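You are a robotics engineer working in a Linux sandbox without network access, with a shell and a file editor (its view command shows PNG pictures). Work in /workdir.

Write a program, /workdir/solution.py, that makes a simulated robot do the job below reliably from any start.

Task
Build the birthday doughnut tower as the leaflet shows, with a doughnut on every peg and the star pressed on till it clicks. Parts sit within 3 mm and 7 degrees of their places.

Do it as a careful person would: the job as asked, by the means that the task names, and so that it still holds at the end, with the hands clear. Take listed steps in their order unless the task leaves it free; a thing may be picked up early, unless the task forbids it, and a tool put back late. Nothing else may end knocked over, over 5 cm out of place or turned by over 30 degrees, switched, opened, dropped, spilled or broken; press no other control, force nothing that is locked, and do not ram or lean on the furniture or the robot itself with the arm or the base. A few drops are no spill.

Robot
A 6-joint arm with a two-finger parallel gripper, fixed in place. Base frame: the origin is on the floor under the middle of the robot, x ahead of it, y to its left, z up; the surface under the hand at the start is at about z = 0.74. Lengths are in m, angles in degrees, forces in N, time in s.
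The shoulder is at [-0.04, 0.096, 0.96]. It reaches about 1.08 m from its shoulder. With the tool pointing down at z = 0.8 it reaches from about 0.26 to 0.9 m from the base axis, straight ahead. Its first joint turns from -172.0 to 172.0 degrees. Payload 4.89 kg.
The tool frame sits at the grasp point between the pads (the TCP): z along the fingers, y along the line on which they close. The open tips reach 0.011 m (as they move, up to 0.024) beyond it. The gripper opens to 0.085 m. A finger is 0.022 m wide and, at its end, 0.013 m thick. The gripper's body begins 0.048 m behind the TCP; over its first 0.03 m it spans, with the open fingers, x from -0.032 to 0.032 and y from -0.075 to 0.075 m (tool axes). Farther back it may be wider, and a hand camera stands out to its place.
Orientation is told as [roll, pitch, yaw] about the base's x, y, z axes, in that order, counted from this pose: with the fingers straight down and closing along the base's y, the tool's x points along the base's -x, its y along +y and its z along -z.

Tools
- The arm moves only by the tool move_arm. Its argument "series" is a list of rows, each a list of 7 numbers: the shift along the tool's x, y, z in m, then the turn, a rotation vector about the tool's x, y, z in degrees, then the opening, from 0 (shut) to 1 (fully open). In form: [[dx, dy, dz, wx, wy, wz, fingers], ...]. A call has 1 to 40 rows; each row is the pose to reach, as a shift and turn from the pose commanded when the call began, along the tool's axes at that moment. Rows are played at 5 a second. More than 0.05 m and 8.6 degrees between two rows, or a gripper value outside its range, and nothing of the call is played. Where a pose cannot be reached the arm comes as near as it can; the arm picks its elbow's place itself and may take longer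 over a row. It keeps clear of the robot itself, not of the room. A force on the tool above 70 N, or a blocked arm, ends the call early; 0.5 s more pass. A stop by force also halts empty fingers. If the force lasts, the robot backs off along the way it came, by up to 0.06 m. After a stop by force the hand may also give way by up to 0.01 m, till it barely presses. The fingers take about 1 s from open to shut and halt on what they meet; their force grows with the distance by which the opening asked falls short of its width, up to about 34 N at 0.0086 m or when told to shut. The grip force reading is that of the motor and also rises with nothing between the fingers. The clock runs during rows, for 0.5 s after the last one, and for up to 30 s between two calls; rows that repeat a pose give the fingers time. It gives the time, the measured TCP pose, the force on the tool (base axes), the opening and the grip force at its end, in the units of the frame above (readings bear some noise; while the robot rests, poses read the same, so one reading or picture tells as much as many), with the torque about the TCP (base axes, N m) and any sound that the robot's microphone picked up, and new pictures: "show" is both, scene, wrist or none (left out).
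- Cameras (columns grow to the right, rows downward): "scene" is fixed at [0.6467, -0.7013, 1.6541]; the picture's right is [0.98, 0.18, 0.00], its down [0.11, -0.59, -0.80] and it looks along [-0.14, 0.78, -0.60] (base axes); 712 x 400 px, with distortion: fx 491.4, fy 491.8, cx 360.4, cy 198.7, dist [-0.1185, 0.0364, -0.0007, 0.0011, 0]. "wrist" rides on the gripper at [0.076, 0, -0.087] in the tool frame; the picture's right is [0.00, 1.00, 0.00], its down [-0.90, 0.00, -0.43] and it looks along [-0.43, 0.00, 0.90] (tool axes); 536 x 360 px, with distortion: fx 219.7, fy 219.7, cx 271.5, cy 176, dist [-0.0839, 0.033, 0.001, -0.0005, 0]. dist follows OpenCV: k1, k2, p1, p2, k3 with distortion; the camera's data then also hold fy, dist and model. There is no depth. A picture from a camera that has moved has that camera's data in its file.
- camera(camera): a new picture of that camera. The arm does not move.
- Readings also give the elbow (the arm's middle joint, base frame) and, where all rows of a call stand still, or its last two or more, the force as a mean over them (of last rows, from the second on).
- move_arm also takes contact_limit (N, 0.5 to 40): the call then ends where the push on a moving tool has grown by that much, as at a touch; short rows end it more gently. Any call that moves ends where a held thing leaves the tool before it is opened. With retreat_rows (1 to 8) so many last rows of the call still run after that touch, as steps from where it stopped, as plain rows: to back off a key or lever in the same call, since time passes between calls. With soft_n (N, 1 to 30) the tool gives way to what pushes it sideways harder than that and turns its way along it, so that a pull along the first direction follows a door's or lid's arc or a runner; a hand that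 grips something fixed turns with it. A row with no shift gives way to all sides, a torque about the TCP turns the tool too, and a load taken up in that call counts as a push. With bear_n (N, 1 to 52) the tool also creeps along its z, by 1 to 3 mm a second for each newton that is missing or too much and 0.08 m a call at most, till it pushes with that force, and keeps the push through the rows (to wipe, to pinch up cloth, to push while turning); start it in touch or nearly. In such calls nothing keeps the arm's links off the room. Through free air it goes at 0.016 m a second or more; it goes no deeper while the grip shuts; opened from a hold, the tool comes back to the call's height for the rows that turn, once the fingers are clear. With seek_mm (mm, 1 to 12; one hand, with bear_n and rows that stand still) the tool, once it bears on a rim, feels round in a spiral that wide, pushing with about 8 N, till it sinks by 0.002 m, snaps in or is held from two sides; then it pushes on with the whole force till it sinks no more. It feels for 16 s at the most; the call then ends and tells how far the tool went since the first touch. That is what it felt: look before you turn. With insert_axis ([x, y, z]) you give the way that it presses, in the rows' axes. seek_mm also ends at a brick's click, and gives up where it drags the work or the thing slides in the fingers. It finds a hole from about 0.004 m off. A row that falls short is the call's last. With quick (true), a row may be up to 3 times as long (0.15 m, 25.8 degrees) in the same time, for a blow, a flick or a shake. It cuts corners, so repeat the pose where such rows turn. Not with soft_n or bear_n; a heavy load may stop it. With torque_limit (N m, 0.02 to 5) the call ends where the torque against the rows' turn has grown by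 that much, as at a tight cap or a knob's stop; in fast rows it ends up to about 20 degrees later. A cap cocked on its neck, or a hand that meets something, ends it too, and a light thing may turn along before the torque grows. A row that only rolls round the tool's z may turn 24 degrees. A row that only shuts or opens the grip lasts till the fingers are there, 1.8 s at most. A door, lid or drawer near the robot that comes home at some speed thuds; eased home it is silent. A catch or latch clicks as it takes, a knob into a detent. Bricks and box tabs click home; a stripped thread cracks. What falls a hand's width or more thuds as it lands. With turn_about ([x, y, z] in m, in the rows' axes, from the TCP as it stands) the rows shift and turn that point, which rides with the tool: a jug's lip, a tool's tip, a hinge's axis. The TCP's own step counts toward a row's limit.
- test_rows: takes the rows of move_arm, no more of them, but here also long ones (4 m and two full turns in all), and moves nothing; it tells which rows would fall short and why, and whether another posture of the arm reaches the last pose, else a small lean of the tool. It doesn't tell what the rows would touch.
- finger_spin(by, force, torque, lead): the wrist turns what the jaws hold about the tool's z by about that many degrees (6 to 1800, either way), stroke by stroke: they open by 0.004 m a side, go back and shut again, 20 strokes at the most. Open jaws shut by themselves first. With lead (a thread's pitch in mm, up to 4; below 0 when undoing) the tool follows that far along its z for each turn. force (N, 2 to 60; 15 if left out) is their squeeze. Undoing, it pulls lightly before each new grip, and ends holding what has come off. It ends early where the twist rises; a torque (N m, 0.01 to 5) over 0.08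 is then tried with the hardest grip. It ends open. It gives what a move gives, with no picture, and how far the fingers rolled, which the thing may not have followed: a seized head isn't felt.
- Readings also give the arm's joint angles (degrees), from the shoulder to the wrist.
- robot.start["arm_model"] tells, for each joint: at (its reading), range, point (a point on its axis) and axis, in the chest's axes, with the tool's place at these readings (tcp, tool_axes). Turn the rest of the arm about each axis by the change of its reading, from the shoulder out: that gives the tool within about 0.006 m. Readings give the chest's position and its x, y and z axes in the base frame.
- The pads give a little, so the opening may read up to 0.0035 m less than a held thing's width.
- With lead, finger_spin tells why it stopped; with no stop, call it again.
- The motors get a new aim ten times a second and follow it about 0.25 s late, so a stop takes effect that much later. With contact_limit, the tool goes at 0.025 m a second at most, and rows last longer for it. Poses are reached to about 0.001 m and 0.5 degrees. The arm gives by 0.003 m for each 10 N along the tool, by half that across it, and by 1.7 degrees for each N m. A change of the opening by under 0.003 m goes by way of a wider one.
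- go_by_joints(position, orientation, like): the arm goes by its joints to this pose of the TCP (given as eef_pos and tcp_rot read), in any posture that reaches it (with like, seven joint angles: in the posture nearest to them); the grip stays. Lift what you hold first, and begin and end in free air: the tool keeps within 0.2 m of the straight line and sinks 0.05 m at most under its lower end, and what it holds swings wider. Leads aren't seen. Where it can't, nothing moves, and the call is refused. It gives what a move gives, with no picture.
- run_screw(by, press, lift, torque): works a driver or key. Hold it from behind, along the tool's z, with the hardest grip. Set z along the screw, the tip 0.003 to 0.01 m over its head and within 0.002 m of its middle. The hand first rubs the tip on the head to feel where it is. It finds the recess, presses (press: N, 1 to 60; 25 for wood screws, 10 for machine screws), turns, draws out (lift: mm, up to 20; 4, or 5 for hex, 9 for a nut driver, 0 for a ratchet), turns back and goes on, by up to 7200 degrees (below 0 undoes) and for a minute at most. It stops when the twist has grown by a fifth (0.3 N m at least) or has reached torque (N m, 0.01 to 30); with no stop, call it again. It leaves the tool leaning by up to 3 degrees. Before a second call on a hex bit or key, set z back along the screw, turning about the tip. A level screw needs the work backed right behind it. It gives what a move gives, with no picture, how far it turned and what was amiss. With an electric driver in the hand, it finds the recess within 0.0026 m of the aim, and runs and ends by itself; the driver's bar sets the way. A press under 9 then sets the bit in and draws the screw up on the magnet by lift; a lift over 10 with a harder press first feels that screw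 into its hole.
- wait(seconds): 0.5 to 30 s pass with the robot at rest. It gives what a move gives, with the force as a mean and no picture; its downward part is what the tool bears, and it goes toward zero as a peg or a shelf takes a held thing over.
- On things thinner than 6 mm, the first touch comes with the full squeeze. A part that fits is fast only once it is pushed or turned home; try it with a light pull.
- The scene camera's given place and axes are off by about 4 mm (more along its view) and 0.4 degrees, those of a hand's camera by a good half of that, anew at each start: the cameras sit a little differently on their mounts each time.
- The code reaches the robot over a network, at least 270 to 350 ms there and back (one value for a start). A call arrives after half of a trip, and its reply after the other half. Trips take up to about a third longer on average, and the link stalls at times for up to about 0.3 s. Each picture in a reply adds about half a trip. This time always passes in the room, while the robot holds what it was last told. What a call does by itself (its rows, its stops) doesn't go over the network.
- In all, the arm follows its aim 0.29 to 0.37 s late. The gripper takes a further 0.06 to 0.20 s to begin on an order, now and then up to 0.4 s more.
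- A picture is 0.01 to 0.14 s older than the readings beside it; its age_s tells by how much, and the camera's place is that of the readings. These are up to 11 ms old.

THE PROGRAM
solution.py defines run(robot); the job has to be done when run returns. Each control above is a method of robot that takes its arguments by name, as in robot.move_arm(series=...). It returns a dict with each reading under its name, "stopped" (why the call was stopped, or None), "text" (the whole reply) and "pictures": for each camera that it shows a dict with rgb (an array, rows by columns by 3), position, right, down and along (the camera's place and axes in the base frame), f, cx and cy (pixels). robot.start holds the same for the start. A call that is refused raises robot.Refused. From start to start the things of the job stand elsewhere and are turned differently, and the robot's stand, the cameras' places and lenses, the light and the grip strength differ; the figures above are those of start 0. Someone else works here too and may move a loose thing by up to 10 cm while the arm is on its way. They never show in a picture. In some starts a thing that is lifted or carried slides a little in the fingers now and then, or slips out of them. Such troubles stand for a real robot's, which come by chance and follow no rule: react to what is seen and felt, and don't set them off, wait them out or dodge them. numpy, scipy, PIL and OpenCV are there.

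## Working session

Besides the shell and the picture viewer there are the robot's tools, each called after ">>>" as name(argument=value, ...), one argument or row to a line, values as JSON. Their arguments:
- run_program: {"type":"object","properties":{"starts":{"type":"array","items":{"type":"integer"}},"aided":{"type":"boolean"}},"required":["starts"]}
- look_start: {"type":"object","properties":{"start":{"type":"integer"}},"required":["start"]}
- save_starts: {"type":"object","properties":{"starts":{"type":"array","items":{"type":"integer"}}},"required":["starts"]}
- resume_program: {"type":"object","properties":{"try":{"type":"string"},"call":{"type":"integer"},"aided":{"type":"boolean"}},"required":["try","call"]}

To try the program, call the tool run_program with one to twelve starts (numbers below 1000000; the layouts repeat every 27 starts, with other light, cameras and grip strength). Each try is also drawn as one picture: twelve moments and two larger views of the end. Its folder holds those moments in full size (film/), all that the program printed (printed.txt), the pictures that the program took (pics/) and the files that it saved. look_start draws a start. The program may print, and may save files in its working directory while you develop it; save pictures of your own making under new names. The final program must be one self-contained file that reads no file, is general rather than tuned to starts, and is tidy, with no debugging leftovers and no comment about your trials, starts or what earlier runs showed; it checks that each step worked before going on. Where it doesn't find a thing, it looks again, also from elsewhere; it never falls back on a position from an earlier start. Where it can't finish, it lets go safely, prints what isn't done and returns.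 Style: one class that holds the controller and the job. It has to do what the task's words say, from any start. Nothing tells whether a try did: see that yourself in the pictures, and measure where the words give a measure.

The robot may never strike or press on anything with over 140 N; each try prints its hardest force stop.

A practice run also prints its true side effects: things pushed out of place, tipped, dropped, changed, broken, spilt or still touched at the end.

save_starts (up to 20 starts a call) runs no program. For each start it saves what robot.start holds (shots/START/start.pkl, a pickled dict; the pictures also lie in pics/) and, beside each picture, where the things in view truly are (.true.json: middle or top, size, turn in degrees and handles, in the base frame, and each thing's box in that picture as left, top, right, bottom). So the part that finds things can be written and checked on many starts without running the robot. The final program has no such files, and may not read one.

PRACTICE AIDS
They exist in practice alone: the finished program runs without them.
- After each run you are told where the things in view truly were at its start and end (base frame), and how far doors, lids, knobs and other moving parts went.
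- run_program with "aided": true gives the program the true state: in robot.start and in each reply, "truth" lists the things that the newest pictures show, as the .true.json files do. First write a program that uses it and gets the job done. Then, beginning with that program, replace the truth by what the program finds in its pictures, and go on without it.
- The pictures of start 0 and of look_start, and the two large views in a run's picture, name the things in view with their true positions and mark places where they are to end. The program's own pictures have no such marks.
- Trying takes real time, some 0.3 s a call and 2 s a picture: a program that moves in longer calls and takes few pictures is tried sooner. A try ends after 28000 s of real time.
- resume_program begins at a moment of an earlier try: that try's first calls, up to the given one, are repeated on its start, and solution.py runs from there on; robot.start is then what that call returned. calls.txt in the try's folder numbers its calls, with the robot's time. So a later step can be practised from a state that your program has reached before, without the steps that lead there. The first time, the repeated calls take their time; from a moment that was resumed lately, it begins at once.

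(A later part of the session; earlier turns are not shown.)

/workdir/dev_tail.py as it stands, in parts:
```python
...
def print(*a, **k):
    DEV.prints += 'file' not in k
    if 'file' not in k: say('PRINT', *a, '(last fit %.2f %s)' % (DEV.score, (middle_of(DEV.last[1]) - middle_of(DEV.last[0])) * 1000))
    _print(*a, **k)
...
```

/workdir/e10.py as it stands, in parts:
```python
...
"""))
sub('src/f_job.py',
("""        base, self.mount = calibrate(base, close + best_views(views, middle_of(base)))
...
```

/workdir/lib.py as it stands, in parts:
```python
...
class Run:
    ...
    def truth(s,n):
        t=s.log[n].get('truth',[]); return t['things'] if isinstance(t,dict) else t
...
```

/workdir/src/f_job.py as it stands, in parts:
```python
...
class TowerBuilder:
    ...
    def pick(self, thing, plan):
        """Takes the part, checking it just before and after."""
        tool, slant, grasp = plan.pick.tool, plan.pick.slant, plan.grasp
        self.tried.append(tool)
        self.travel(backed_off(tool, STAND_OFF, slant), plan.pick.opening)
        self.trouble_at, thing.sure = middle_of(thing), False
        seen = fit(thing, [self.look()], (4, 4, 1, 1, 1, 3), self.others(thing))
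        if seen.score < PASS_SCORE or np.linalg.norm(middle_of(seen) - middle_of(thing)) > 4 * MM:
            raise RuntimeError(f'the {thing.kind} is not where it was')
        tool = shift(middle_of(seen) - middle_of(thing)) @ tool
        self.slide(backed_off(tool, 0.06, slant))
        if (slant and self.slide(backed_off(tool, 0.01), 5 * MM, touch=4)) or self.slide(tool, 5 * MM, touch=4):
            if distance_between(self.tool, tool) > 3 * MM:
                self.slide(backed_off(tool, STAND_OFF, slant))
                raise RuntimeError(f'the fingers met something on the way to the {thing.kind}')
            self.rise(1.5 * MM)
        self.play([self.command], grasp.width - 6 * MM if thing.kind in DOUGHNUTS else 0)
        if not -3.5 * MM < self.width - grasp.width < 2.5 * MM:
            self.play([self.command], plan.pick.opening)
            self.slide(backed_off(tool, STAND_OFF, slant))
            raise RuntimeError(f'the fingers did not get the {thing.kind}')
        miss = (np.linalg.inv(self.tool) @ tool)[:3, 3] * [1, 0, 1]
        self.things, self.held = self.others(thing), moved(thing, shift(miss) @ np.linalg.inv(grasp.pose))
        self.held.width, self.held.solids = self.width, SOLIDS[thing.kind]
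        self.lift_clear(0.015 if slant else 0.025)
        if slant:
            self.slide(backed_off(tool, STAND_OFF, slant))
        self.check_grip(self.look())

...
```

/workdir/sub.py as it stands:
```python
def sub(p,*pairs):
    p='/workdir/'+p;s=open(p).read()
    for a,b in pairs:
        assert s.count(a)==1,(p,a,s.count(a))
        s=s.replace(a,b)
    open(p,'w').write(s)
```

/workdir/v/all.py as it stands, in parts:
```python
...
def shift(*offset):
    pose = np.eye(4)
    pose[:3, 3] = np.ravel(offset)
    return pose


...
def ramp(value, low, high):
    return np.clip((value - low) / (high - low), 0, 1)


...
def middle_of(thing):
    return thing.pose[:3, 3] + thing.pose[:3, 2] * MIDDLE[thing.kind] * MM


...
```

```bash
cd /workdir; for s in 63 90 117 39 43 47 56; do echo "== $s"; grep -B5 -A2 "PRINT S" runs/018_start$s/dev.txt | cut -c1-190; done
```

```text
== 63
122   375   59   sits True chocolate 0 [-0.5 -0.7 -0.4] tilt 0 yaw -21.6 score 0.75 ERR [ 0.3 -0.1 -0.2] tilt 0/0
128   397   60 stock [124, 126, 128] [696.6 460.8] lacking {}
128   397   60     chocolate [696.9 460.6 752.4] tilt 0 score 0.80 ERR [-0.1 -0.4  1. ] tilt 0/0
128   397   60 plan chocolate [696.9 460.6 752.4] cost 0.0+0.0+0.0 w 55/71/64 tilts 0 0 tcp [ 0.   0.  24.7]
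131   407   60   standoff score 0.78 [ 0.4  0.3 -0.9] ERR [ 0.3 -0.2  0.1] tilt 0/0
133   413   60 PRINT Setback: the fingers met something on the way to the chocolate. (last fit 0.78 [ 0.4  0.3 -0.9])
139   434   63 stock [135, 137, 139] [696.9 460.6] lacking {}
139   434   63     chocolate [721.9 398.9 752.5] tilt 0 score 0.76 ERR [-0.1 -0.1  1.1] tilt 0/0
== 90
374  1124   99 plan top plate [814.4  61.1 793.4] cost 0.0+0.0+0.1 w 10/26/19 tilts 0 0 tcp [ 0.   0.  58.5]
377  1135   99   standoff score 0.94 [ 0.3 -0.3 -0.2] ERR [-0.3 -1.2  0.7] tilt 0/0
381  1144  100   grip w 10.4 d [-0.1 -0.  -0.5] [ 0.  -0.7  0. ] score 0.10 ERR [ 0.5 -0.2 -0.6] tilt 0/0
382  1148  100 HEARD thud
382  1148  100 STOPPED stopped in row 16: the held thing left the tool; the commanded pose is now the measured one [-0.7, -0.4, 0.3]
382  1148  100 PRINT Setback: the top plate slipped out of the fingers. (last fit 0.10 [ 0.   0.6 -0.1])
389  1174  113 stock [384, 387, 389] [607.9 274.9] lacking {}
389  1174  113     top plate [689.2 190.6 793.6] tilt 0 score 0.96 ERR [-0.8 -0.4  1.1] tilt 0/0
== 117
365  1071  102   tower True score 0.85 [-0.4  0. ]
367  1074  102   lower 3 N: 8.8 [ 0.7 -0.4] [1.2, -0.9, -0.1]
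368  1076  102   lower 6 N: 8.8 [ 0.6 -0.5] [0.0, -0.1, 1.0]
369  1078  102   lower 15 N: 8.8 [ 0.7 -0.6] [-1.1, 0.1, 1.6]
376  1101  104   LOCATE score 0.77 [-1.   0.2] [0. 0.] ERR [-1.2 -0.7  0.1] tilt 0/0 yaw 0.1
376  1101  104 PRINT Setback: the short pillar would not go into its place. (last fit 0.77 [-1.   0.2  0. ])
379  1113  105   grip w 23.9 d [-0.   0.   0.7] [0.  0.2 0. ] score 0.21 ERR [-3.3  0.2  4.2] tilt 0/1 yaw -0.0
381  1118  105   lower 3 N: 7.5 [-0.5 -0.2] [-0.4, 0.0, 0.4]
== 39
 25    79   13 PRINT Setback: the base and its pegs were not made out. (last fit 0.48 [-0. -0. -0.])
 52   167   58 stock [28, 30, 32, 34, 36, 38, 40, 42, 44, 46, 48, 50, 52] [413.5 421.3] lacking {}
 52   167   58     middle plate [849.  192.1 756.8] tilt 0 score 0.73 ERR [1.  0.1 1.8] tilt 0/0 yaw -0.2
--
270   828   95   sits True middle plate 0 [-0.1 -0.  -0.2] tilt 0 yaw 0.2 score 0.89 ERR [1.  0.1 0.8] tilt 0/0 yaw 0.1
276   850   96   tower True score 0.71 [-0.3 -0.2]
276   850   97   tower True score 0.86 [0.  0.3]
276   850   97   sits True middle plate 0 [0.4 0.4 0.4] tilt 0 yaw 0.1 score 0.93 ERR [0.4 0.2 1.5] tilt 0/0 yaw -0.1
276   850   97 plan pink [389.  478.9 757.6] cost 0.0+0.1+0.0 w 55/71/64 tilts 0 0 tcp [ 0.   0.  24.7]
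278   858   98 PRINT Setback: the pink is not where it was. (last fit 0.85 [-6.2  2.1 -0.1])
284   882  100 stock [280, 282, 284] [389.  478.9] lacking {}
284   882  100     pink [382.7 480.5 757.4] tilt 0 score 0.82 ERR [0.7 0.5 2. ] tilt 0/0
--
472  1367  120   sits True white 0 [0.2 0.4 1.2] tilt 0 yaw -21.2 score 0.83 
478  1390  121   tower True score 0.72 [-0.4  0. ]
478  1390  121   tower True score 0.73 [ 0.3 -0.5]
478  1390  121   sits True white 0 [0.2 1.  1.4] tilt 0 yaw -20.2 score 0.88 
478  1390  121 plan white [284.2 583.4 758. ] cost 0.0+0.0+0.3 w 55/71/64 tilts 0 0 tcp [ 0.   0.  24.7]
480  1399  122 PRINT Setback: the white is not where it was. (last fit 0.85 [-5.9  2.7 -0.2])
486  1421  123 stock [482, 484, 486] [284.2 583.4] lacking {}
486  1421  123     white [278.2 585.8 757.9] tilt 0 score 0.82 
== 43
 92   307   55   lower 3 N: 0.3 [ 1.  -0.4] [0.2, 0.1, -0.4]
 93   308   56   centred after 1 [-0.4 -0.4  0.3]
 97   315   56   sits True chocolate 6 [ 0.   0.2 -1.4] tilt 0 yaw -17.9 score 0.67 ERR [ 0.5  0.2 -1.1] tilt 0/0
 97   315   56 plan chocolate [280.1 496.5 756. ] cost 0.0+0.0+0.0 w 55/71/64 tilts 0 0 tcp [ 0.   0.  24.7]
100   324   56   standoff score 0.72 [ 0.7 -0.1 -0.8] ERR [-0.2  0.4 -0.1] tilt 0/0
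104   334   56 PRINT Setback: the fingers did not get the chocolate. (last fit 0.72 [ 0.7 -0.1 -0.8])
110   356   59 stock [106, 108, 110] [280.1 496.5] lacking {}
110   356   59     white [227.9 444.  756.7] tilt 0 score 0.84 
== 47
 82   280   71 stock [78, 80, 82] [265.7 566.2] lacking {}
 82   280   71     white [318.3 618.  757. ] tilt 0 score 0.85 
 82   280   71     white [318.3 513.3 756.8] tilt 0 score 0.83 
 82   280   71     chocolate [266.2 565.9 756.3] tilt 0 score 0.49 
 82   280   72 plan chocolate [266.2 565.9 756.3] cost 0.0+0.6+0.0 w 55/71/64 tilts 0 0 tcp [ 0.   0.  24.7]
 84   299   72 PRINT Setback: the chocolate is not where it was. (last fit 0.02 [-1.2  1.5  0.1])
 90   320   75 stock [86, 88, 90] [266.2 565.9] lacking {}
 90   320   75     white [318.3 618.2 757.2] tilt 0 score 0.84 
--
238   751   93 stock [234, 236, 238] [847.6 260.6] lacking {}
238   751   93     middle plate [847.1 260.5 755.4] tilt 0 score 0.94 ERR [-0.9 -0.5  0.4] tilt 0/0 yaw -0.5
238   751   94 plan middle plate [847.1 260.5 755.4] cost 0.0+0.0+0.0 w 30/46/39 tilts 0 0 tcp [ 0.   0.  33.2]
241   764   94   standoff score 0.98 [ 0.1 -0.1 -0.3] ERR [-0.8 -0.5  0.1] tilt 0/0 yaw -0.4
244   772   94 STOPPED stopped in row 5: the held thing left the tool; the commanded pose is now the measured one [-0.6, -0.3, 0.2]
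244   772   94 PRINT Setback: the middle plate slipped out of the fingers. (last fit 0.98 [ 0.1 -0.1 -0.3])
250   795  110 stock [246, 248, 250] [847.2 260.4] lacking {}
250   795  110     top plate [734.3 169.3 793.8] tilt 0 score 0.92 ERR [-0.7 -0.7  1.3] tilt 0/0
--
368  1138  128 plan top plate [734.3 169.3 793.8] cost 0.0+0.0+0.1 w 10/26/19 tilts 0 0 tcp [ 0.   0.  58.5]
371  1150  128   standoff score 0.94 [ 0.3 -0.4 -0.8] ERR [-0.4 -1.   0.5] tilt 0/0
375  1159  128   grip w 10.1 d [ 0.  -0.   0.5] [ 0.1 -0.   0. ] score 0.10 ERR [0.4 0.1 0.1] tilt 0/0
376  1163  129 HEARD thud
376  1163  129 STOPPED stopped in row 12: the held thing left the tool; the commanded pose is now the measured one [-0.6, 1.1, 1.3]
376  1163  129 PRINT Setback: the top plate slipped out of the fingers. (last fit 0.10 [0.  0.2 0. ])
382  1181  146 stock [378, 380, 382] [692.9 217.6] lacking {}
382  1181  146     star [688.9 232.  785.4] tilt 0 score 0.87 
== 56
119   382   65     white [318.3 618.7 756.9] tilt 0 score 0.88 
119   382   65     pink [475.  671.1 756.7] tilt 0 score 0.87 
119   382   65     chocolate [357.2 711.3 756.1] tilt 0 score 0.77 ERR [-0.8  0.3  0.8] tilt 0/0
119   382   65 plan chocolate [357.2 711.3 756.1] cost 0.0+0.0+0.0 w 55/71/64 tilts 0 0 tcp [ 0.   0.  24.7]
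122   392   65   standoff score 0.72 [ 0.4  0.5 -0.6] ERR [-0.3  0.8  0.1] tilt 1/0
126   403   65 PRINT Setback: the fingers did not get the chocolate. (last fit 0.72 [ 0.4  0.5 -0.6])
132   425   68 stock [128, 130, 132] [357.2 711.3] lacking {}
132   425   68     white [318.6 619.  757.1] tilt 0 score 0.89 
```

```bash
cd /workdir && awk '$1>=335 && $1<=410' runs/018_start117/dev.txt | cut -c1-170; grep -n "def find_in_hand" -A32 src/c_vision.py src/d_scene.py | cut -d- -f3- | cut -c1-130
```

```text
337   980   94   tower True score 0.80 [-1.5  0.9]
337   980   95   tower True score 0.87 [-0.2  0.1]
337   980   95   sits True pink 0 [-0.2  0.5  1.3] tilt 0 yaw -20.4 score 0.91 ERR [-1.3  0.4  1.6] tilt 0/0
337   980   95   sits True pink 2 [0.5 0.6 1.2] tilt 0 yaw -31.2 score 0.86 ERR [-0.9  0.5  1.5] tilt 0/0
337   980   95   sits True pink 3 [0.7 0.8 1.4] tilt 0 yaw 37.8 score 0.89 ERR [-1.  -0.4  1.7] tilt 0/0
337   980   95   sits True pink 1 [1.9 0.3 1.2] tilt 0 yaw 38.7 score 0.87 
343  1001   98 stock [339, 341, 343] [627.2 111.7] lacking {}
343  1001   98     short pillar [627.1 111.8 757.5] tilt 0 score 0.65 ERR [-0.9 -0.2  1. ] tilt 0/0 yaw 0.4
343  1001   99 plan short pillar [627.1 111.8 757.5] cost 0.4+0.1+0.2 w 24/40/33 tilts 0 0 tcp [ 0.   0.  38.2]
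346  1013   99   standoff score 0.61 [2.8 2.1 0.1] ERR [1.9 1.9 1.1] tilt 0/0 yaw 0.1
350  1021   99   grip w 23.9 d [-0.   0.   4.5] [-0.   0.2  0. ] score 0.32 ERR [-2.2  0.   3.6] tilt 0/0 yaw 0.3
352  1028   99   grip w 23.9 d [-0.   0.  -0.2] [-0.   0.2  0. ] score 0.35 ERR [-2.7  0.2  3.4] tilt 0/0 yaw 0.1
352  1028  100   tower True score 0.83 [-0.3 -0.1]
354  1032  100   lower 3 N: 9.1 [-0.8 -0.4] [0.7, -0.1, 0.0]
355  1034  100   lower 6 N: 9.1 [-0.7 -0.3] [-0.3, 0.0, 0.5]
356  1036  100   lower 15 N: 9.0 [0.3 0. ] [1.0, 0.1, 1.0]
363  1061  101   LOCATE score 0.76 [-0.8 -0.2] [0. 0.] ERR [-1.2 -0.7  0.1] tilt 0/0 yaw 0.1
365  1071  102   grip w 23.9 d [-0.   0.   0.4] [-0.   0.1  0. ] score 0.38 ERR [-2.3  0.4  3.8] tilt 0/1 yaw 0.1
365  1071  102   tower True score 0.85 [-0.4  0. ]
367  1074  102   lower 3 N: 8.8 [ 0.7 -0.4] [1.2, -0.9, -0.1]
368  1076  102   lower 6 N: 8.8 [ 0.6 -0.5] [0.0, -0.1, 1.0]
369  1078  102   lower 15 N: 8.8 [ 0.7 -0.6] [-1.1, 0.1, 1.6]
376  1101  104   LOCATE score 0.77 [-1.   0.2] [0. 0.] ERR [-1.2 -0.7  0.1] tilt 0/0 yaw 0.1
376  1101  104 PRINT Setback: the short pillar would not go into its place. (last fit 0.77 [-1.   0.2  0. ])
379  1113  105   grip w 23.9 d [-0.   0.   0.7] [0.  0.2 0. ] score 0.21 ERR [-3.3  0.2  4.2] tilt 0/1 yaw -0.0
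381  1118  105   lower 3 N: 7.5 [-0.5 -0.2] [-0.4, 0.0, 0.4]
390  1145  108 stock [386, 388, 390] [419.6 510.4] lacking {}
390  1145  108     white [318.3 515.9 757. ] tilt 0 score 0.83 
390  1145  108     short pillar [416.3 509.2 761. ] tilt 0 score 0.68 ERR [-0.7  0.2  0.5] tilt 0/0 yaw -0.4
390  1145  108 plan short pillar [416.3 509.2 761. ] cost 0.4+0.1+0.2 w 24/40/33 tilts 0 0 tcp [ 0.   0.  38.2]
393  1158  109   standoff score 0.74 [ 0.3 -0.3  0.1] ERR [-0.4 -0.2  0.6] tilt 0/0 yaw 0.2
397  1167  109   grip w 23.9 d [-0.   0.   0.1] [ 0.  -0.1  0. ] score 0.21 ERR [ 0.8 -0.3 -0.5] tilt 0/0 yaw 0.7
399  1173  109   grip w 23.9 d [-0.  -0.  -0.1] [ 0.  0. -0.] score 0.36 ERR [ 0.8  0.  -0.3] tilt 0/0 yaw -0.0
399  1173  110   tower True score 0.85 [-0.5 -0.1]
401  1178  110   lower 3 N: 0.3 [-0.4 -0.2] [0.4, 0.3, 0.1]
402  1180  110   lower 15 N: 0.3 [-0.3 -0.2] [-0.3, 0.4, 7.4]
406  1187  110   sits True short pillar 0 [ 0.4  0.2 -1.3] tilt 0 yaw 1.9 score 0.82 ERR [-0.6 -0.6 -0.6] tilt 0/0 yaw 2.0
src/c_vision.py:257:def find_in_hand(held, view):
    """The held part as the view shows it. It stays midway between the pads, and can only sink or pivot there."""
    jaws = view.tool[:3, 1]
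    level = np.cross(UP, jaws) / np.linalg.norm(np.cross(UP, jaws))
    axes = np.c_[level, jaws, np.cross(level, jaws)]
    leeway = (0.15, 1, 2, 0.2, 0.5, 3 if held.kind == 'middle plate' else 0.2)
    trials = [fit(nudged(held, np.array([0, 0, sunk, 0, 0, 0]), axes), [view], leeway, axes=axes, reaches=(4, 3, 2))
              for sunk in range(0, max(LONG_SLIDE.get(held.kind, 0), 12) + 1, 3)]
    seen = max(trials, key=lambda one: one.score - min(20 * np.linalg.norm(middle_of(one) - middle_of(held)), 0.15))
    return moved(seen, shift(jaws * (jaws @ (middle_of(held) - middle_of(seen)))) @ seen.pose)


def find_again(tower, views):
    """The best pose of a tower that was pushed along the table."""
    def spun(thing, angles, steps):
        offsets = block(steps * MM, steps * MM, (0,))
        trials = [best_offset(moved(thing, thing.pose @ turn(0, 0, angle)), offsets, views) for angle in angles]
        return sorted(trials, key=lambda trial: -trial.score)

    rough = spun(tower, range(-24, 25, 8), np.arange(-120, 121, 4))[0]
    closer = spun(rough, range(-90, 90, 3), np.arange(-6, 7, 3))[:6]
    trials = [fit(trial, views, (5, 5, 0, 0, 0, 3)) for trial in closer]
    return max(trials, key=lambda one: one.score - abs(wrap(yaw_of(one.pose) - yaw_of(tower.pose))) / 3000)
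```

```bash
cd /workdir && cat > t41.py <<'E'
import glob,re,numpy as np
np.set_printoptions(precision=1,suppress=True)
S={}
for f in sorted(glob.glob('runs/01[3-8]_start*/dev.txt')):
    kind=None; last=None
    for l in open(f):
        m=re.match(r' *(\d+) +\d+ +\d+ plan ([a-z ]+) \[',l)
        if m: kind=m[2]
        m=re.match(r' *(\d+) +\d+ +\d+   standoff score (\S+) \[(.*?)\] ERR \[(.*?)\]',l)
        if m and m[1]!=last:
            last=m[1]; d,e=(np.array(m[i].split(),float) for i in (3,4)); S.setdefault(kind,[]).append((float(m[2]),*d,*e))
            if np.hypot(*e[:2])>2.0 or np.hypot(*d[:2])>2: print(f[5:-8],m[1],kind,m[2],'d',d,'before',e-d,'after',e)
for k,v in S.items():
    v=np.array(v); d=v[:,1:4]; e=v[:,4:]
    r=lambda x:(round(float(np.sqrt((x[:,:2]**2).sum(1).mean())),2),round(float(np.sqrt((x[:,2]**2).mean())),2))
    print(k,len(v),'before',r(e-d),'half',r(e-d/2),'after',r(e),'score pct',np.percentile(v[:,0],[0,5,50])*100)
E
python t41.py
```

```text
013_start11 34 long pillar 0.64 d [ 0.8 -0.4 -0. ] before [ 0.9 -1.1  0.7] after [ 1.7 -1.5  0.7]
013_start12 251 pink 0.82 d [ 1.6 -2.4 -0.2] before [-1.7  3.2  1. ] after [-0.1  0.8  0.8]
013_start18 78 chocolate 0.72 d [ 0.2  0.5 -0.4] before [-0.3  1.6 -0.6] after [-0.1  2.1 -1. ]
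013_start18 269 pink 0.84 d [-2.2  2.2 -0.1] before [ 1.8 -0.6  0.5] after [-0.4  1.6  0.4]
013_start18 286 pink 0.84 d [-1.9  2.4  0. ] before [ 1.8 -1.8  0.6] after [-0.1  0.6  0.6]
013_start21 325 short pillar 0.57 d [2.3 0.1 0. ] before [ 0.2 -0.9  0.4] after [ 2.5 -0.8  0.4]
014_start23 145 chocolate 0.74 d [ 0.   0.8 -0.3] before [ 0.1  1.3 -0.2] after [ 0.1  2.1 -0.5]
014_start9 279 pink 0.83 d [-1.4  1.9 -0.3] before [ 0.6 -2.7  1.2] after [-0.8 -0.8  0.9]
015_start135 320 short pillar 0.63 d [ 2.2 -0.6  0.1] before [0.6 0.7 0.8] after [2.8 0.1 0.9]
015_start44 138 chocolate 0.77 d [ 1.   0.7 -0.6] before [0.  1.3 0.4] after [ 1.   2.  -0.2]
015_start48 368 short pillar 0.59 d [ 1.9 -0.6  0.1] before [-0.1 -1.3  0.5] after [ 1.8 -1.9  0.6]
015_start51 138 chocolate 0.74 d [ 0.2  0.6 -0.5] before [0.1 1.4 0.5] after [0.3 2.  0. ]
017_start31 207 chocolate 0.81 d [ 0.3  0.7 -0.8] before [-0.4  1.4  0.6] after [-0.1  2.1 -0.2]
017_start33 217 chocolate 0.79 d [-0.1  0.8 -0.5] before [-0.9  1.   0.6] after [-1.   1.8  0.1]
017_start34 357 short pillar 0.69 d [ 2.1 -1.7  0.2] before [0.7 0.2 1. ] after [ 2.8 -1.5  1.2]
017_start35 385 short pillar 0.67 d [1.2 1.9 0.2] before [-0.1  0.5  1.5] after [1.1 2.4 1.7]
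017_start67 207 chocolate 0.75 d [ 0.2  0.6 -0.4] before [0.5 1.3 0.3] after [ 0.7  1.9 -0.1]
018_start117 346 short pillar 0.61 d [2.8 2.1 0.1] before [-0.9 -0.2  1. ] after [1.9 1.9 1.1]
018_start63 295 pink 0.84 d [-1.7  2.6 -0.2] before [ 0.8 -2.5  1.3] after [-0.9  0.1  1.1]
018_start63 361 short pillar 0.61 d [2.5 1.7 0.1] before [-0.3 -0.3  1.1] after [2.2 1.4 1.2]
018_start90 291 pink 0.82 d [-1.2  1.9 -0.1] before [ 0.6 -1.8  1.3] after [-0.6  0.1  1.2]
long pillar 67 before (0.88, 1.2) half (0.91, 1.26) after (0.98, 1.31) score pct [53.  59.6 72. ]
chocolate 489 before (0.9, 0.91) half (0.94, 0.62) after (1.05, 0.47) score pct [57. 69. 76.]
middle plate 59 before (0.89, 0.57) half (0.88, 0.56) after (0.88, 0.57) score pct [94.  95.9 97. ]
pink 187 before (0.97, 1.35) half (0.89, 1.27) after (0.92, 1.19) score pct [78. 80. 83.]
short pillar 60 before (0.85, 1.06) half (0.96, 1.08) after (1.29, 1.11) score pct [57. 60. 74.]
top plate 61 before (0.87, 1.14) half (0.89, 1.01) after (0.97, 0.9) score pct [90. 91. 93.]
white 4 before (0.87, 1.81) half (0.92, 1.66) after (1.13, 1.52) score pct [76.  76.8 81.5]
```

```bash
cd /workdir && cat > t42.py <<'E'
from lib import *
for name in sys.argv[1:]:
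    r=Run(name); known=[]; print('==',name)
    for n in sorted(r.log):
        if not r.log[n].get('pictures'): continue
        for t in r.truth(n):
            c=np.array(t['centre'])
            if c[2]>.76 or 'doughnut' not in t['name']: continue
            k=[x for x in known if x[0]==t['name'] and np.linalg.norm(x[1]-c)<.02]
            if k:
                d=(c-k[0][1])*1000
                if np.linalg.norm(d)>1.5: print(' calls',k[0][2],'-',n,t['name'],c*1000,d)
                k[0][1]=c;k[0][2]=n
            else: known.append([t['name'],c,n])
E
python t42.py 018_start39 018_start63 018_start90 013_start18 013_start12; grep -n " plan " runs/018_start39/dev.txt | cut -c1-150 | head -14
```

```text
== 018_start39
 calls 147 - 152 chocolate doughnut [487. 585. 755.] [-6.  2.  0.]
 calls 147 - 152 chocolate doughnut [300. 726. 755.] [-5.  2.  0.]
 calls 147 - 152 pink doughnut [382. 480. 755.] [-6.  1.  0.]
 calls 147 - 152 pink doughnut [330. 637. 755.] [-6.  1.  0.]
== 018_start63
 calls 278 - 283 pink doughnut [213. 621. 755.] [-1.  2.  0.]
== 018_start90
== 013_start18
 calls 253 - 258 pink doughnut [  0. 691. 755.] [-2.  1.  0.]
 calls 253 - 258 pink doughnut [157. 744. 755.] [-2.  2.  0.]
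== 013_start12
 calls 162 - 167 pink doughnut [390. 476. 755.] [ 2. -3.  0.]
 calls 162 - 167 pink doughnut [339. 633. 755.] [ 3. -3.  0.]
12: 58   217   71 plan long pillar [613.8 531.  774.5] cost 0.0+0.1+0.1 w 24/40/33 tilts 0 0 tcp [ 0.   0.  48.2]
28: 86   310   75 plan chocolate [336.8 426.7 757.3] cost 0.0+0.3+0.0 w 55/71/64 tilts 0 0 tcp [ 0.   0.  24.7]
41:108   372   78 plan chocolate [232.1 531.6 757.2] cost 0.0+0.3+0.0 w 55/71/64 tilts 0 0 tcp [ 0.   0.  24.7]
49:123   410   79 plan chocolate [336.4 531.1 756.9] cost 0.0+0.1+0.0 w 55/71/64 tilts 0 0 tcp [ 0.   0.  24.7]
60:145   468   81 plan chocolate [106.8 640.6 752.9] cost 0.0+0.0+0.0 w 55/71/64 tilts 0 0 tcp [ 0.   0.  24.7]
71:166   532   83 plan chocolate [487.3 585.1 757.3] cost 0.0+0.1+0.0 w 55/71/64 tilts 0 0 tcp [ 0.   0.  24.7]
83:188   596   85 plan chocolate [300.6 726.3 757.1] cost 0.0+0.0+0.0 w 55/71/64 tilts 0 0 tcp [ 0.   0.  24.7]
91:205   639   87 plan chocolate [254.7 809.5 752.9] cost 0.0+0.0+0.2 w 55/71/64 tilts 0 0 tcp [ 0.   0.  24.7]
101:227   702   88 plan chocolate [460.8 775.6 753.6] cost 0.0+0.0+0.2 w 55/71/64 tilts 0 0 tcp [ 0.   0.  24.7]
121:254   782   94 plan middle plate [848.9 192.4 756.1] cost 0.0+0.1+0.0 w 30/46/39 tilts 0 0 tcp [ 0.   0.  33.2]
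132:276   850   97 plan pink [389.  478.9 757.6] cost 0.0+0.1+0.0 w 55/71/64 tilts 0 0 tcp [ 0.   0.  24.7]
137:284   882  100 plan pink [382.7 480.5 757.4] cost 0.0+0.1+0.0 w 55/71/64 tilts 0 0 tcp [ 0.   0.  24.7]
145:300   923  101 plan pink [330.3 637.7 757.4] cost 0.0+0.0+0.0 w 55/71/64 tilts 0 0 tcp [ 0.   0.  24.7]
153:316   963  103 plan pink [174.8 728.7 753.7] cost 0.0+0.0+0.1 w 55/71/64 tilts 0 0 tcp [ 0.   0.  24.7]
```

```bash
cd /workdir && python - <<'E'
from sub import sub
sub('src/f_job.py',
('''        tool = shift(middle_of(seen) - middle_of(thing)) @ tool
''','''        tool = shift((middle_of(seen) - middle_of(thing)) * ramp(seen.score, 0.65, 0.8)) @ tool
'''))
E
cat src/c_vision.py | sed -n 1,256p
```

```text
# ---------------------------------------------------------------- pictures
# A view holds an undistorted, white-balanced picture, the camera's pose and lens, and a mask of the hand.

# For each paint, a mix of red, green and blue that is higher inside the outline than outside.
EDGE_MIX = {'gold': (0.55, 0, -1), 'plate': (0, 0, 1), 'red': (0.5, -1, 0), 'dough': (0.8, 0, -1),
            'chocolate': (0.3, -0.8, -0.3), 'pink': (0.6, -1, 0.3), 'white': (-0.3, 0.3, 0.6)}
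# A pale part in shadow is darker than its ground; such an edge counts for this much.
SHADED = 0.5


def make_view(shot, gain, mount, tool, opening):
    lens = np.array([[shot['f'], 0, shot['cx']], [0, shot.get('fy', shot['f']), shot['cy']], [0, 0, 1]])
    ideal = np.array([[shot['f'], 0, shot['cx']], [0, shot['f'], shot['cy']], [0, 0, 1]])
    source = cv2.initUndistortRectifyMap(lens, np.array(shot.get('dist', [0.0] * 5)), None, ideal,
                                         shot['rgb'].shape[1::-1], cv2.CV_32FC2)[0]
    rgb = cv2.remap(shot['rgb'].astype(np.float32), source, None, cv2.INTER_CUBIC).clip(0, 255) * gain
    axes = Rotation.from_matrix(np.transpose([shot['right'], shot['down'], shot['along']]))
    given = shift(shot['position']) @ turn(axes.as_rotvec(degrees=True))
    view = Record(rgb=rgb, given=given, pose=given @ mount, focal=shot['f'], centre=ideal[:2, 2], tool=tool,
                  clear=np.pad(np.ones(np.subtract(rgb.shape[:2], 10), np.float32), 5), tints={}, layers={})
    mask_out(view, [apply(tool, corners) for corners in finger_corners(round(opening / MM))])
    return view


def mask_out(view, point_sets):
    for points in point_sets:
        corners = silhouette(view, points).corners.round().astype(np.int32)
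        cv2.fillConvexPoly(view.clear, corners, 0)
        cv2.polylines(view.clear, [corners], True, 0, 4)


def white_balance(views):
    """The gains that make the table's grey neutral, at a fixed brightness."""
    pixels = np.vstack([view.rgb[:200:4, ::4].reshape(-1, 3) for view in views])
    low, high = np.percentile(pixels.mean(1), (40, 90))
    pixels = pixels[(pixels.mean(1) > low) & (pixels.mean(1) < high)]
    return np.float32(170 / np.median(pixels.mean(1)) / np.median(pixels / pixels.mean(1, keepdims=True), axis=0))


def project(view, points):
    local = (points - view.pose[:3, 3]) @ view.pose[:3, :3]
    return local[..., :2] / np.maximum(local[..., 2:], 1e-3) * view.focal + view.centre


def sample(image, pixels, outside=0.0):
    """The image's values at pixels (rows, columns, 2)."""
    return cv2.remap(image, pixels.astype(np.float32), None, cv2.INTER_LINEAR, borderValue=outside)


def tint(view, paint):
    """How much each pixel looks like a paint, from 0 to 1."""
    if paint not in view.tints:
        red, green, blue = cv2.split(view.rgb)
        warm, yellow = (red - green) / (red + green + 12), (green - blue) / (green + blue + 12)
        view.tints[paint] = {
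            'gold': lambda: ramp(yellow - 0.6 * warm, 0.17, 0.31) * ramp(warm, -0.02, 0.04),
            'red': lambda: ramp(warm, 0.3, 0.48) * ramp(yellow, -0.12, -0.06) * ramp(red, 30, 55),
            'pink': lambda: ramp(warm, 0.08, 0.2) * ramp(-yellow, 0, 0.06) * ramp(red / (blue + 1), 1.0, 1.2),
            'chocolate': lambda: ramp(warm, 0.03, 0.12) * ramp(-green, -85, -60) * ramp(yellow, -0.04, 0.02),
            'dough': lambda: ramp(warm, 0.07, 0.12) * ramp(yellow, 0.12, 0.22) * ramp(green / (red + 1), 0.55, 0.63),
            'white': lambda: ramp(green, 40, 80) * ramp(-abs(warm), -0.1, -0.06) * ramp(-abs(yellow), -0.2, -0.12),
            'plate': lambda: ramp(green, 30, 60) * ramp(-abs(warm), -0.1, -0.06) * ramp(-abs(yellow), -0.15, -0.09),
        }[paint]().astype(np.float32)
    return view.tints[paint]


def layers(view, paint):
    """Two channels: the paint's edge mix, and how well a pixel suits the inside of its outline."""
    if paint not in view.layers:
        view.layers[paint] = cv2.merge([view.rgb @ np.float32(EDGE_MIX[paint]), tint(view, paint)])
    return view.layers[paint]


def silhouette(view, points):
    """The order of the points on their outline in the picture, its corners and outward normals."""
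    pixels = project(view, points)
    order = cv2.convexHull(pixels.astype(np.float32), returnPoints=False).ravel()
    corners = pixels[order]
    sides = np.roll(corners, -1, 0) - corners
    lengths = np.maximum(np.hypot(*sides.T), 1e-9)
    return Record(order=order, corners=corners, lengths=lengths, normals=sides[:, ::-1] * [1, -1] / lengths[:, None],
                  low=corners.min(0) - 2, high=corners.max(0) + 2, height=points[:, 2].mean())


def silhouettes(view, things):
    shapes = []
    for thing in things:
        if (middle_of(thing) - view.pose[:3, 3]) @ view.pose[:3, 2] > 0.03:
            for piece in thing.solids:
                shapes.append(silhouette(view, apply(thing.pose, piece.points)))
                shapes[-1].paint = piece.paint
    return shapes


def outline(view, thing, blockers=(), spacing=2.5):
    """Points on the thing's visible outline, by paint: {paint: (points, normals in the picture)}."""
    shapes, found = silhouettes(view, [thing]), {}
    for piece, shape in zip(thing.solids, shapes):
        ends = np.r_[0, np.cumsum(shape.lengths)]
        steps = np.arange(0.5, ends[-1] + 0.5, max(spacing, ends[-1] * spacing / 400)).clip(max=ends[-1] - 1e-9)
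        side = np.searchsorted(ends, steps, 'right') - 1
        share = ((steps - ends[side]) / shape.lengths[side])[:, None]
        first, second = piece.points[shape.order[side]], piece.points[np.roll(shape.order, -1)[side]]
        points = apply(thing.pose, first + (second - first) * share)
        pixels = project(view, points)
        seen = sample(view.clear, pixels[None])[0] > 0.99
        for other in (*shapes, *blockers):
            hides = other.paint == shape.paint or other.height > shape.height - 4 * MM
            if other is not shape and hides and (other.low < shape.high).all() and (shape.low < other.high).all():
                seen &= (pixels @ other.normals.T - (other.corners * other.normals).sum(1)).max(1) > 1.5
        if seen.any():
            found.setdefault(piece.paint, []).append((points[seen], shape.normals[side][seen]))
    return {paint: tuple(map(np.vstack, zip(*parts))) for paint, parts in found.items()}


def find_edges(view, paint, pixels, normals, reach):
    """Where the paint's edge lies along each normal (pixels), and how clear it is (0 to 1)."""
    steps = np.arange(-reach - 2.5, reach + 2.51, 0.25)
    strips = sample(layers(view, paint), pixels[:, None] + normals[:, None] * steps[:, None])
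    steps, drop = steps[10:-10], (strips[:, 7:-13, 0] - strips[:, 13:-7, 0])
    suits = np.maximum(strips[:, :-20, 1], strips[:, 4:-16, 1])
    if paint in ('plate', 'white'):
        drop = np.maximum(drop, -SHADED * drop)
    else:
        suits *= 1 - 0.7 * np.minimum(strips[:, 20:, 1], strips[:, 18:-2, 1])
    peaks = np.zeros_like(drop)
    peaks[:, 1:-1] = drop[:, 1:-1] * ((drop[:, 1:-1] >= drop[:, 2:]) & (drop[:, 1:-1] >= drop[:, :-2]))
    best = (np.sqrt(np.maximum(peaks, 0)) * (0.3 + suits) / (1 + 0.5 * (steps / reach) ** 2)).argmax(1)
    rows = np.arange(len(best))
    crest = np.maximum(drop - 0.7 * drop[rows, best, None], 0) * (abs(steps - steps[best, None]) < 1.1) + 1e-9
    return crest @ steps / crest.sum(1), ramp(peaks[rows, best], 2, 8) * (0.3 + 0.7 * suits[rows, best])


def edge_equations(view, thing, blockers, reach):
    """For each point of the outline: its miss, its weight, and how motions of thing and camera change the miss."""
    equations = [np.empty((0, 14))]
    for paint, (points, normals) in outline(view, thing, blockers).items():
        miss, weight = find_edges(view, paint, project(view, points), normals, reach)
        local = (points - view.pose[:3, 3]) @ view.pose[:3, :3]
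        slope = np.c_[normals, -(normals * local[:, :2]).sum(1) / local[:, 2]] * view.focal / local[:, 2:]
        push = slope @ view.pose[:3, :3].T
        equations.append(np.c_[miss, weight, push * MM, np.radians(np.cross(points - middle_of(thing), push)),
                               -slope * MM, -np.radians(np.cross(local, slope))])
    return np.vstack(equations)


def solve_edges(equations, columns, leeway, so_far, reach):
    """The step (mm, degrees) that best meets the edges, held back by each freedom's leeway."""
    miss, step = equations[:, 0], np.zeros(len(leeway))
    spring = 1 / np.square(leeway)
    for width in (reach, reach / 2, reach / 3, reach / 4):
        weight = equations[:, 1] / (1 + ((miss - columns @ step) / width) ** 2) ** 2
        weighted = columns.T * weight
        step = np.linalg.solve(weighted @ columns + np.diag(spring), weighted @ miss - spring * so_far)
    return step


def nudged(thing, step, axes=np.eye(3)):
    centre = middle_of(thing)
    return moved(thing, shift(centre + axes @ step[:3] * MM) @ turn(axes @ step[3:6]) @ shift(-centre) @ thing.pose)


def fit(thing, views, leeway, others=(), axes=np.eye(3), reaches=(5, 3, 2, 2)):
    """A copy of the thing, drawn onto the edges in the views. Leeway is in mm and degrees, along and about the axes.

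    Its score is the share of the visible outline that the pictures bear out.
    """
    blockers, total = [silhouettes(view, others) for view in views], np.zeros(6)
    for reach in reaches:
        equations = np.vstack([np.empty((0, 14)),
                               *[edge_equations(view, thing, hiding, reach) for view, hiding in zip(views, blockers)]])
        columns = np.c_[equations[:, 2:5] @ axes, equations[:, 5:8] @ axes]
        step = solve_edges(equations, columns, np.maximum(leeway, 1e-3), total, reach)
        thing, total = nudged(thing, step, axes), total + step
    tolerance = np.maximum(np.linalg.norm(equations[:, 2:5], axis=1), 0.9)
    support = equations[:, 1] * ramp(-abs(equations[:, 0] - columns @ step) / tolerance, -1.6, -0.8)
    thing.score = support.sum() / max(len(support), 15)
    return thing


def best_offset(thing, offsets, views):
    """Among shifts of the thing, the one whose outline best parts its paint from the ground."""
    total, count = np.zeros(len(offsets)), 1
    for view in views:
        gap = max(1.4, 2.5 * MM * view.focal / np.linalg.norm(middle_of(thing) - view.pose[:3, 3]))
        for paint, (points, normals) in outline(view, thing, spacing=2 * gap).items():
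            pixels = project(view, points + offsets[:, None])
            inner, outer = (sample(layers(view, paint), pixels + side * gap * normals) for side in (-1, 1))
            total += (np.clip((inner[..., 0] - outer[..., 0]) / 25, -1, 1) * inner[..., 1]).sum(1)
            count += len(points)
    thing = moved(thing, shift(offsets[total.argmax()]) @ thing.pose)
    thing.score = total.max() / max(count, 12)
    return thing


@lru_cache(maxsize=None)
def resting_turns(kind, tumbled):
    """The ways in which a part stands; if tumbled, also those in which it leans or lies."""
    yaws = {'base': range(0, 45, 5), 'middle plate': range(0, 90, 10), 'star': range(0, 180, 15),
            'long pillar': range(0, 90, 15), 'short pillar': range(0, 90, 15)}.get(kind, (0,))
    turns = [turn(0, 0, yaw) for yaw in yaws]
    leans = {'long pillar': (90,), 'short pillar': (70, 90, 110), 'top plate': (20, 116), 'star': (100,),
             **dict.fromkeys(DOUGHNUTS, (25, 50, 80))}.get(kind, ())
    if tumbled:
        turns += [turn(0, 0, yaw) @ turn(lean, 0, 0)
                  for lean in leans for yaw in range(0, 360, 15 if lean > 60 else 30)]
    return turns


def icing_match(doughnut, views):
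    """How well the faces in view show the doughnut's icing on its top and bare dough underneath."""
    total, weights = 0.0, 1e-6
    for view in views:
        sight = view.pose[:3, 3] - middle_of(doughnut)
        facing = sight @ doughnut.pose[:3, 2] / np.linalg.norm(sight)
        ring = np.array([heading(a) * radius + UP * (21 if facing > 0 else 1)
                         for a in range(0, 360, 30) for radius in (13, 16, 19, 22)]) * MM
        pixels = project(view, apply(doughnut.pose, ring))[None]
        weight = sample(view.clear, pixels) * facing ** 2
        total += (sample(tint(view, doughnut.kind if facing > 0 else 'dough'), pixels) * weight).sum()
        weights += weight.sum()
    return total / weights


def settle(thing, views, others=(), leeway=5):
    """The thing fitted with all freedoms; it stays level unless the views speak against that."""
    best = fit(thing, views, np.multiply((1, 1, 1, 2, 2, 2), leeway), others)
    if tilt_of(best.pose) < 20:
        level = fit(moved(best, upright(best.pose)), views, np.multiply((1, 1, 1, 0, 0, 2), leeway), others)
        if tilt_of(best.pose) < 3 or level.score > best.score - 0.04:
            best = level
    if thing.kind in DOUGHNUTS:
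        best.score *= ramp(icing_match(best, views), 0.08, 0.35)
    best.score *= ramp(corners_of(best)[:, 2].min() - TABLE_Z, -0.012, -0.004)
    return best


def search(kind, seed, views, others=(), tumbled=True):
    """The best pose of a part whose middle is near the seed."""
    across = np.arange(-15, 16, 3) * MM
    offsets, trials = block(across, across, np.arange(-8, 9, 4) * MM), []
    for rotation in resting_turns(kind, tumbled):
        thing = make_thing(kind, shift(seed) @ rotation @ shift(0, 0, -MIDDLE[kind] * MM))
        thing.pose[2, 3] += max(0, TABLE_Z + 8 * MM - corners_of(thing)[:, 2].min())
        trials.append(best_offset(thing, offsets, views))
    trials.sort(key=lambda trial: -trial.score)
    best = max((fit(trial, views, (5, 5, 5, 10, 10, 10), others) for trial in trials[:9]), key=lambda one: one.score)
    if kind in DOUGHNUTS and tumbled:
        flipped = moved(best, best.pose @ shift(0, 0, 23 * MM) @ turn(180, 0, 0))
        if icing_match(flipped, views) > icing_match(best, views) + 0.2:
            best = flipped
    return settle(best, views, others)
```

```bash
cd /workdir && sed -n '1,196p;220,250p' src/d_scene.py
```

```text
def calibrate(base, views):
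    """Fits the base's pose together with how the camera sits on its mount, and gives both."""
    leeway = (50, 50, 1, 0.001, 0.001, 20, 8, 8, 8, 0.5, 0.5, 0.5)
    base = moved(base, shift(*base.pose[:2, 3], TABLE_Z) @ turn(0, 0, yaw_of(base.pose)))
    mount, total = np.eye(4), np.zeros(12)
    for reach in (8, 6, 4, 3, 2, 2):
        for view in views:
            view.pose = view.given @ mount
        equations = np.vstack([edge_equations(view, base, (), reach) for view in views])
        step = solve_edges(equations, equations[:, 2:], leeway, total, reach)
        base, mount, total = nudged(base, step), mount @ shift(step[6:9] * MM) @ turn(step[9:]), total + step
    return base, mount


# ---------------------------------------------------------------- maps of the table
# A chart is a square grid in the base frame's x and y; its columns run along x and its rows along y.

def make_chart(centre, reach, cell):
    return Record(centre=centre, reach=reach, origin=centre[:2] - reach, cell=cell, size=int(2 * reach / cell))


def read_chart(chart, image, points):
    cells = np.clip(np.rint((points[..., :2] - chart.origin) / chart.cell).astype(int), 0, chart.size - 1)
    return image[cells[..., 1], cells[..., 0]]


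def blend(chart, z, views, image_of, steepness):
    """The views' images laid onto a level plane and averaged, in favour of those that look straight down."""
    total, weights = 0, 1e-6
    axis = np.arange(chart.size, dtype=np.float32) * chart.cell
    for view in views:
        corner = np.r_[chart.origin, z] - view.pose[:3, 3]
        lens = [[view.focal, 0, view.centre[0]], [0, view.focal, view.centre[1]], [0, 0, 1]]
        mapping = lens @ view.pose[:3, :3].T @ np.c_[np.eye(3)[:, :2] * chart.cell, corner]
        image, clear = (cv2.warpPerspective(source, mapping, (chart.size, chart.size),
                                            flags=cv2.INTER_LINEAR | cv2.WARP_INVERSE_MAP)
                        for source in (image_of(view), view.clear))
        x, y, drop = axis + np.float32(corner[0]), axis[:, None] + np.float32(corner[1]), np.float32(corner[2])
        ahead = x * view.pose[0, 2] + y * view.pose[1, 2] + drop * view.pose[2, 2] > 0.03
        weight = (clear * ahead * (drop ** 2 / (x * x + y * y + drop ** 2)) ** (steepness / 2))[..., None]
        total, weights = total + image.reshape(*clear.shape, -1) * weight, weights + weight
    return np.squeeze(total / weights).astype(np.float32)


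def ring_scores(chart, image, inner, outer):
    """How evenly a circle of the inner radius is brighter than one of the outer radius (mm)."""
    def at(radius, angle):
        return np.roll(image, -np.rint(heading(angle)[1::-1] * radius * MM / chart.cell).astype(int), (0, 1))

    return np.mean([np.clip((at(inner, a) - at(outer, a)) / 25, -1, 1) for a in range(0, 360, 15)], 0)


# Marks that lead to parts. A pale ring: its radii (mm, inside and outside), its height, and the middle above it.
RINGS = {'base': ([(116, 130)], 16, 0), 'middle plate': ([(76, 89)], 6, 0), 'top plate': ([(27, 39)], 18, 26),
         'white': ([(17, 31), (17, 0)], 20, -8)}
MARKS = {'base': ['base'], 'middle plate': ['middle plate'], 'top plate': ['top plate', 'gold'], 'star': ['red'],
         'long pillar': ['gold'], 'short pillar': ['gold'], **{kind: [kind, 'dough'] for kind in DOUGHNUTS}}
LOOKALIKES = {'middle plate': ['plate'], 'top plate': ['gold', 'plate', 'white', 'dough'], 'star': ['red', 'pink'],
              'long pillar': ['gold', 'dough'], 'short pillar': ['gold', 'dough'],
              'chocolate': ['dough', *DOUGHNUTS], 'pink': ['dough', 'red', *DOUGHNUTS],
              'white': ['dough', 'plate', *DOUGHNUTS]}


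def seeds(mark, views, chart, highest):
    """The places where a mark suggests a part's middle, best first. Parts may rest up to highest above the table."""
    if mark in RINGS:
        rings, height, rise = RINGS[mark]
        heights = TABLE_Z + height * MM + np.arange(0.003, highest + 0.004, 0.012)
        images = [blend(chart, z, views, lambda view: view.rgb[..., 2].copy(), 6) for z in heights]
        votes = np.array([np.min([ring_scores(chart, image, *ring) for ring in rings], 0) for image in images])
        heights, blur = heights + rise * MM, 3 * MM
    else:
        tall = mark in ('gold', 'red')
        heights = TABLE_Z + np.arange(0.012, highest + (0.055 if tall else 0.03), 0.008)
        votes = np.array([blend(chart, z, views, lambda view: tint(view, mark), 3) for z in heights])
        blur = (5 if tall else 14) * MM
    votes = ndimage.gaussian_filter(votes, (0.6, blur / chart.cell, blur / chart.cell), mode='nearest')
    best = votes.max(0)
    peaks = np.argwhere((best == ndimage.maximum_filter(best, int(0.024 / chart.cell))) & (best > 0.05))
    return [np.r_[chart.origin + chart.cell * np.array([column, row]), heights[votes[:, row, column].argmax()]]
            for row, column in sorted(map(tuple, peaks), key=lambda peak: -best[peak])[:40]]


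def best_views(views, point, most=4):
    """The views that show the point largest."""
    def size(view):
        offset = point - view.pose[:3, 3]
        around = project(view, point + 0.015 * np.array([heading(a) for a in (0, 90, 180, 270)]))
        seen = sample(view.clear, around[None]).mean() * (offset @ view.pose[:3, 2] > 0.03)
        return seen * -offset[2] / (offset @ offset)

    return [view for view in sorted(views, key=size, reverse=True)[:most] if size(view) > 0.5]


def find_base(views, chart):
    trials = [search('base', seed, best_views(views, seed), tumbled=False)
              for seed in seeds('base', views, make_chart(chart.centre, chart.reach, 3 * MM), 0)[:3]]
    return max((trial for trial in trials if trial.score > 0.3), key=lambda trial: trial.score, default=None)


def best_turn(base, views):
    """The base turned to match its pegs, and then, by eighths of a turn, its square stud."""
    def best(thing, angles, leeway):
        trials = [fit(moved(thing, thing.pose @ turn(0, 0, angle)), views, leeway) for angle in angles]
        return max(trials, key=lambda trial: trial.score)

    stud = best(base, range(0, 45, 5), (3, 3, 1, 0, 0, 3))
    stud.solids = base.solids[1:2]
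    return moved(base, best(stud, (0, 45), (0.3, 0.3, 0, 0, 0, 0)).pose)


def square_up(base, table):
    """The base turned by quarters, so that its x is nearest to the table's length."""
    yaw = yaw_of(table) + 90 + wrap(yaw_of(base.pose) - yaw_of(table), 90)
    return moved(base, shift(base.pose[:3, 3]) @ turn(0, 0, yaw))


def straight_edges(chart, image):
    """Long straight edges in a map: (one end, other end, step in brightness across)."""
    found = cv2.createLineSegmentDetector().detect(np.clip(image, 0, 255).astype(np.uint8))[0]
    edges = []
    for ends in [] if found is None else found.reshape(-1, 2, 2) * chart.cell + chart.origin:
        along = ends[1] - ends[0]
        if np.linalg.norm(along) > 0.06:
            line, across = np.linspace(*ends, 20), along[::-1] * [1, -1] / np.linalg.norm(along) * 0.015
            sides = [np.median(read_chart(chart, image, line + sign * across)) for sign in (1, -1)]
            edges.append((*ends, abs(sides[0] - sides[1]) * (min(sides) > 5)))
    return edges


LEAFLET_WIDTH, LEAFLET_LENGTH = 0.42, 0.3


def raised_points(views):
    """Marks that two views agree on, which lie well above the table."""
    sift, points = cv2.SIFT_create(contrastThreshold=0.015), []
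    marks = [sift.detectAndCompute(np.clip(view.rgb.mean(2), 0, 255).astype(np.uint8), view.clear.astype(np.uint8))
             for view in views]
    for (one, (keys, looks)), (two, (other_keys, other_looks)) in combinations(zip(views, marks), 2):
        if min(len(keys), len(other_keys)) < 2:
            continue
        for match, second in cv2.BFMatcher().knnMatch(looks, other_looks, k=2):
            if match.distance < 0.8 * second.distance:
                rays = np.array([view.pose[:3, :3] @ np.r_[(key.pt - view.centre) / view.focal, 1]
                                 for view, key in ((one, keys[match.queryIdx]), (two, other_keys[match.trainIdx]))])
                eyes = np.array([one.pose[:3, 3], two.pose[:3, 3]])
                depths = np.linalg.lstsq(rays.T * [1, -1], eyes[1] - eyes[0], rcond=None)[0]
                ends = eyes + rays * depths[:, None]
                baseline = np.linalg.norm(np.cross(eyes[1] - eyes[0], rays[0] / np.linalg.norm(rays[0])))
                if depths.min() > 0.1 and baseline > 0.08 and np.linalg.norm(ends[0] - ends[1]) < 3 * MM:
                    points.append(ends.mean(0))
    points = np.reshape(points, (-1, 3))
    return points[points[:, 2] > TABLE_Z + 0.02]


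def find_leaflet(views):
    """The leaning leaflet and the foot that it stands on, as solids; none if it isn't seen."""
    points, best = raised_points(views), np.empty((0, 3))
    random = np.random.default_rng(0)
    for _ in range(600 if len(points) > 12 else 0):
        a, b, c = points[random.choice(len(points), 3, replace=False)]
        normal = np.cross(b - a, c - a)
        normal /= np.linalg.norm(normal) + 1e-12
        near = points[abs((points - a) @ normal) < 5 * MM]
        if 0.25 < abs(normal[2]) < 0.75 and len(near) > len(best):
            best = near
    if len(best) < 12:
        return []
    for _ in range(3):
        normal = np.linalg.svd(best - best.mean(0), full_matrices=False)[2][2]
        normal *= np.sign(normal[2])
        across = np.cross(UP, normal) / np.linalg.norm(normal[:2])
        near = (abs((points - best.mean(0)) @ normal) < 5 * MM) & (abs((points - best.mean(0)) @ across) < 0.3)
        best = points[near]
    slope = np.cross(normal, across)
    foot = best.mean(0) - slope * (best[:, 2].mean() - TABLE_Z) / slope[2]
    sides = leaflet_sides(views, foot + across * np.percentile((best - foot) @ across, (1, 99)).mean(), across, slope)
    sheets = ((slope * (LEAFLET_LENGTH + 0.012), -8 * MM * normal), (np.cross(UP, across) * 0.2, 5 * MM * UP))
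    return [solid([side + along + depth for side in sides for along in (0, length) for depth in (0, thickness)])
            for length, thickness in sheets]


def leaflet_sides(views, middle, across, slope):
    """The two ends of the leaflet's foot, a little apart from its edges, which are brighter than their ground."""
    aside = np.arange(-0.03, 0.03, MM)
    lines = middle + aside[:, None, None] * across + np.linspace(0.02, LEAFLET_LENGTH - 0.02, 40)[:, None] * slope
    contrast = np.zeros(len(aside))
    for view, side in product(views, (-across, across)):
        inner, outer = (project(view, lines + side * (LEAFLET_WIDTH / 2 + step)) for step in (-2 * MM, 2 * MM))
        drop = sample(layers(view, 'plate'), inner)[..., 0] - sample(layers(view, 'plate'), outer)[..., 0]
        contrast += (drop.clip(-30, 30) * sample(view.clear, inner) * sample(view.clear, outer)).sum(1)
    return [middle + across * (aside[contrast.argmax()] + side * (LEAFLET_WIDTH / 2 + 2 * MM)) for side in (-1, 1)]



def regions(chart, mask, least_area):
    """The convex outlines (base x and y) of a mask's large patches."""
    mask = cv2.morphologyEx(mask.astype(np.uint8), cv2.MORPH_OPEN, np.ones((7, 7)))
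    return [cv2.convexHull(patch)[:, 0] * chart.cell + chart.origin
            for patch in cv2.findContours(mask, cv2.RETR_EXTERNAL, cv2.CHAIN_APPROX_SIMPLE)[0]
            if cv2.contourArea(patch) * chart.cell ** 2 > least_area]


def find_clutter(chart, picture):
    """Large blue, green and purple things, as mounds of a hand's height."""
    red, green, blue = cv2.split(picture)
    return [solid([(*(corner + inward * (patch.mean(0) - corner)), TABLE_Z + z)
                   for corner in patch for inward, z in ((0, 0), (0, 0.06), (0.35, 0.1))])
            for patch in regions(chart, np.maximum(green, blue) > 1.25 * red + 10, 0.004)]


def find_relief(chart, picture, edges):
    """How high the low things rise over the table: the wooden board, and rims along straight edges."""
    def cells(points):
        return np.rint((np.array(points) - chart.origin) / chart.cell).astype(np.int32)

    relief = np.zeros(picture.shape[:2], np.float32)
    for edge in edges:
        cv2.polylines(relief, [cells(edge[:2])], False, 0.012, 3)
    red, green, blue = cv2.split(picture)
    for patch in regions(chart, (red > 1.3 * blue) & (green > 1.15 * blue) & (green > 90), 0.01):
        cv2.fillConvexPoly(relief, cells(patch), 0.009)
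    return relief
```

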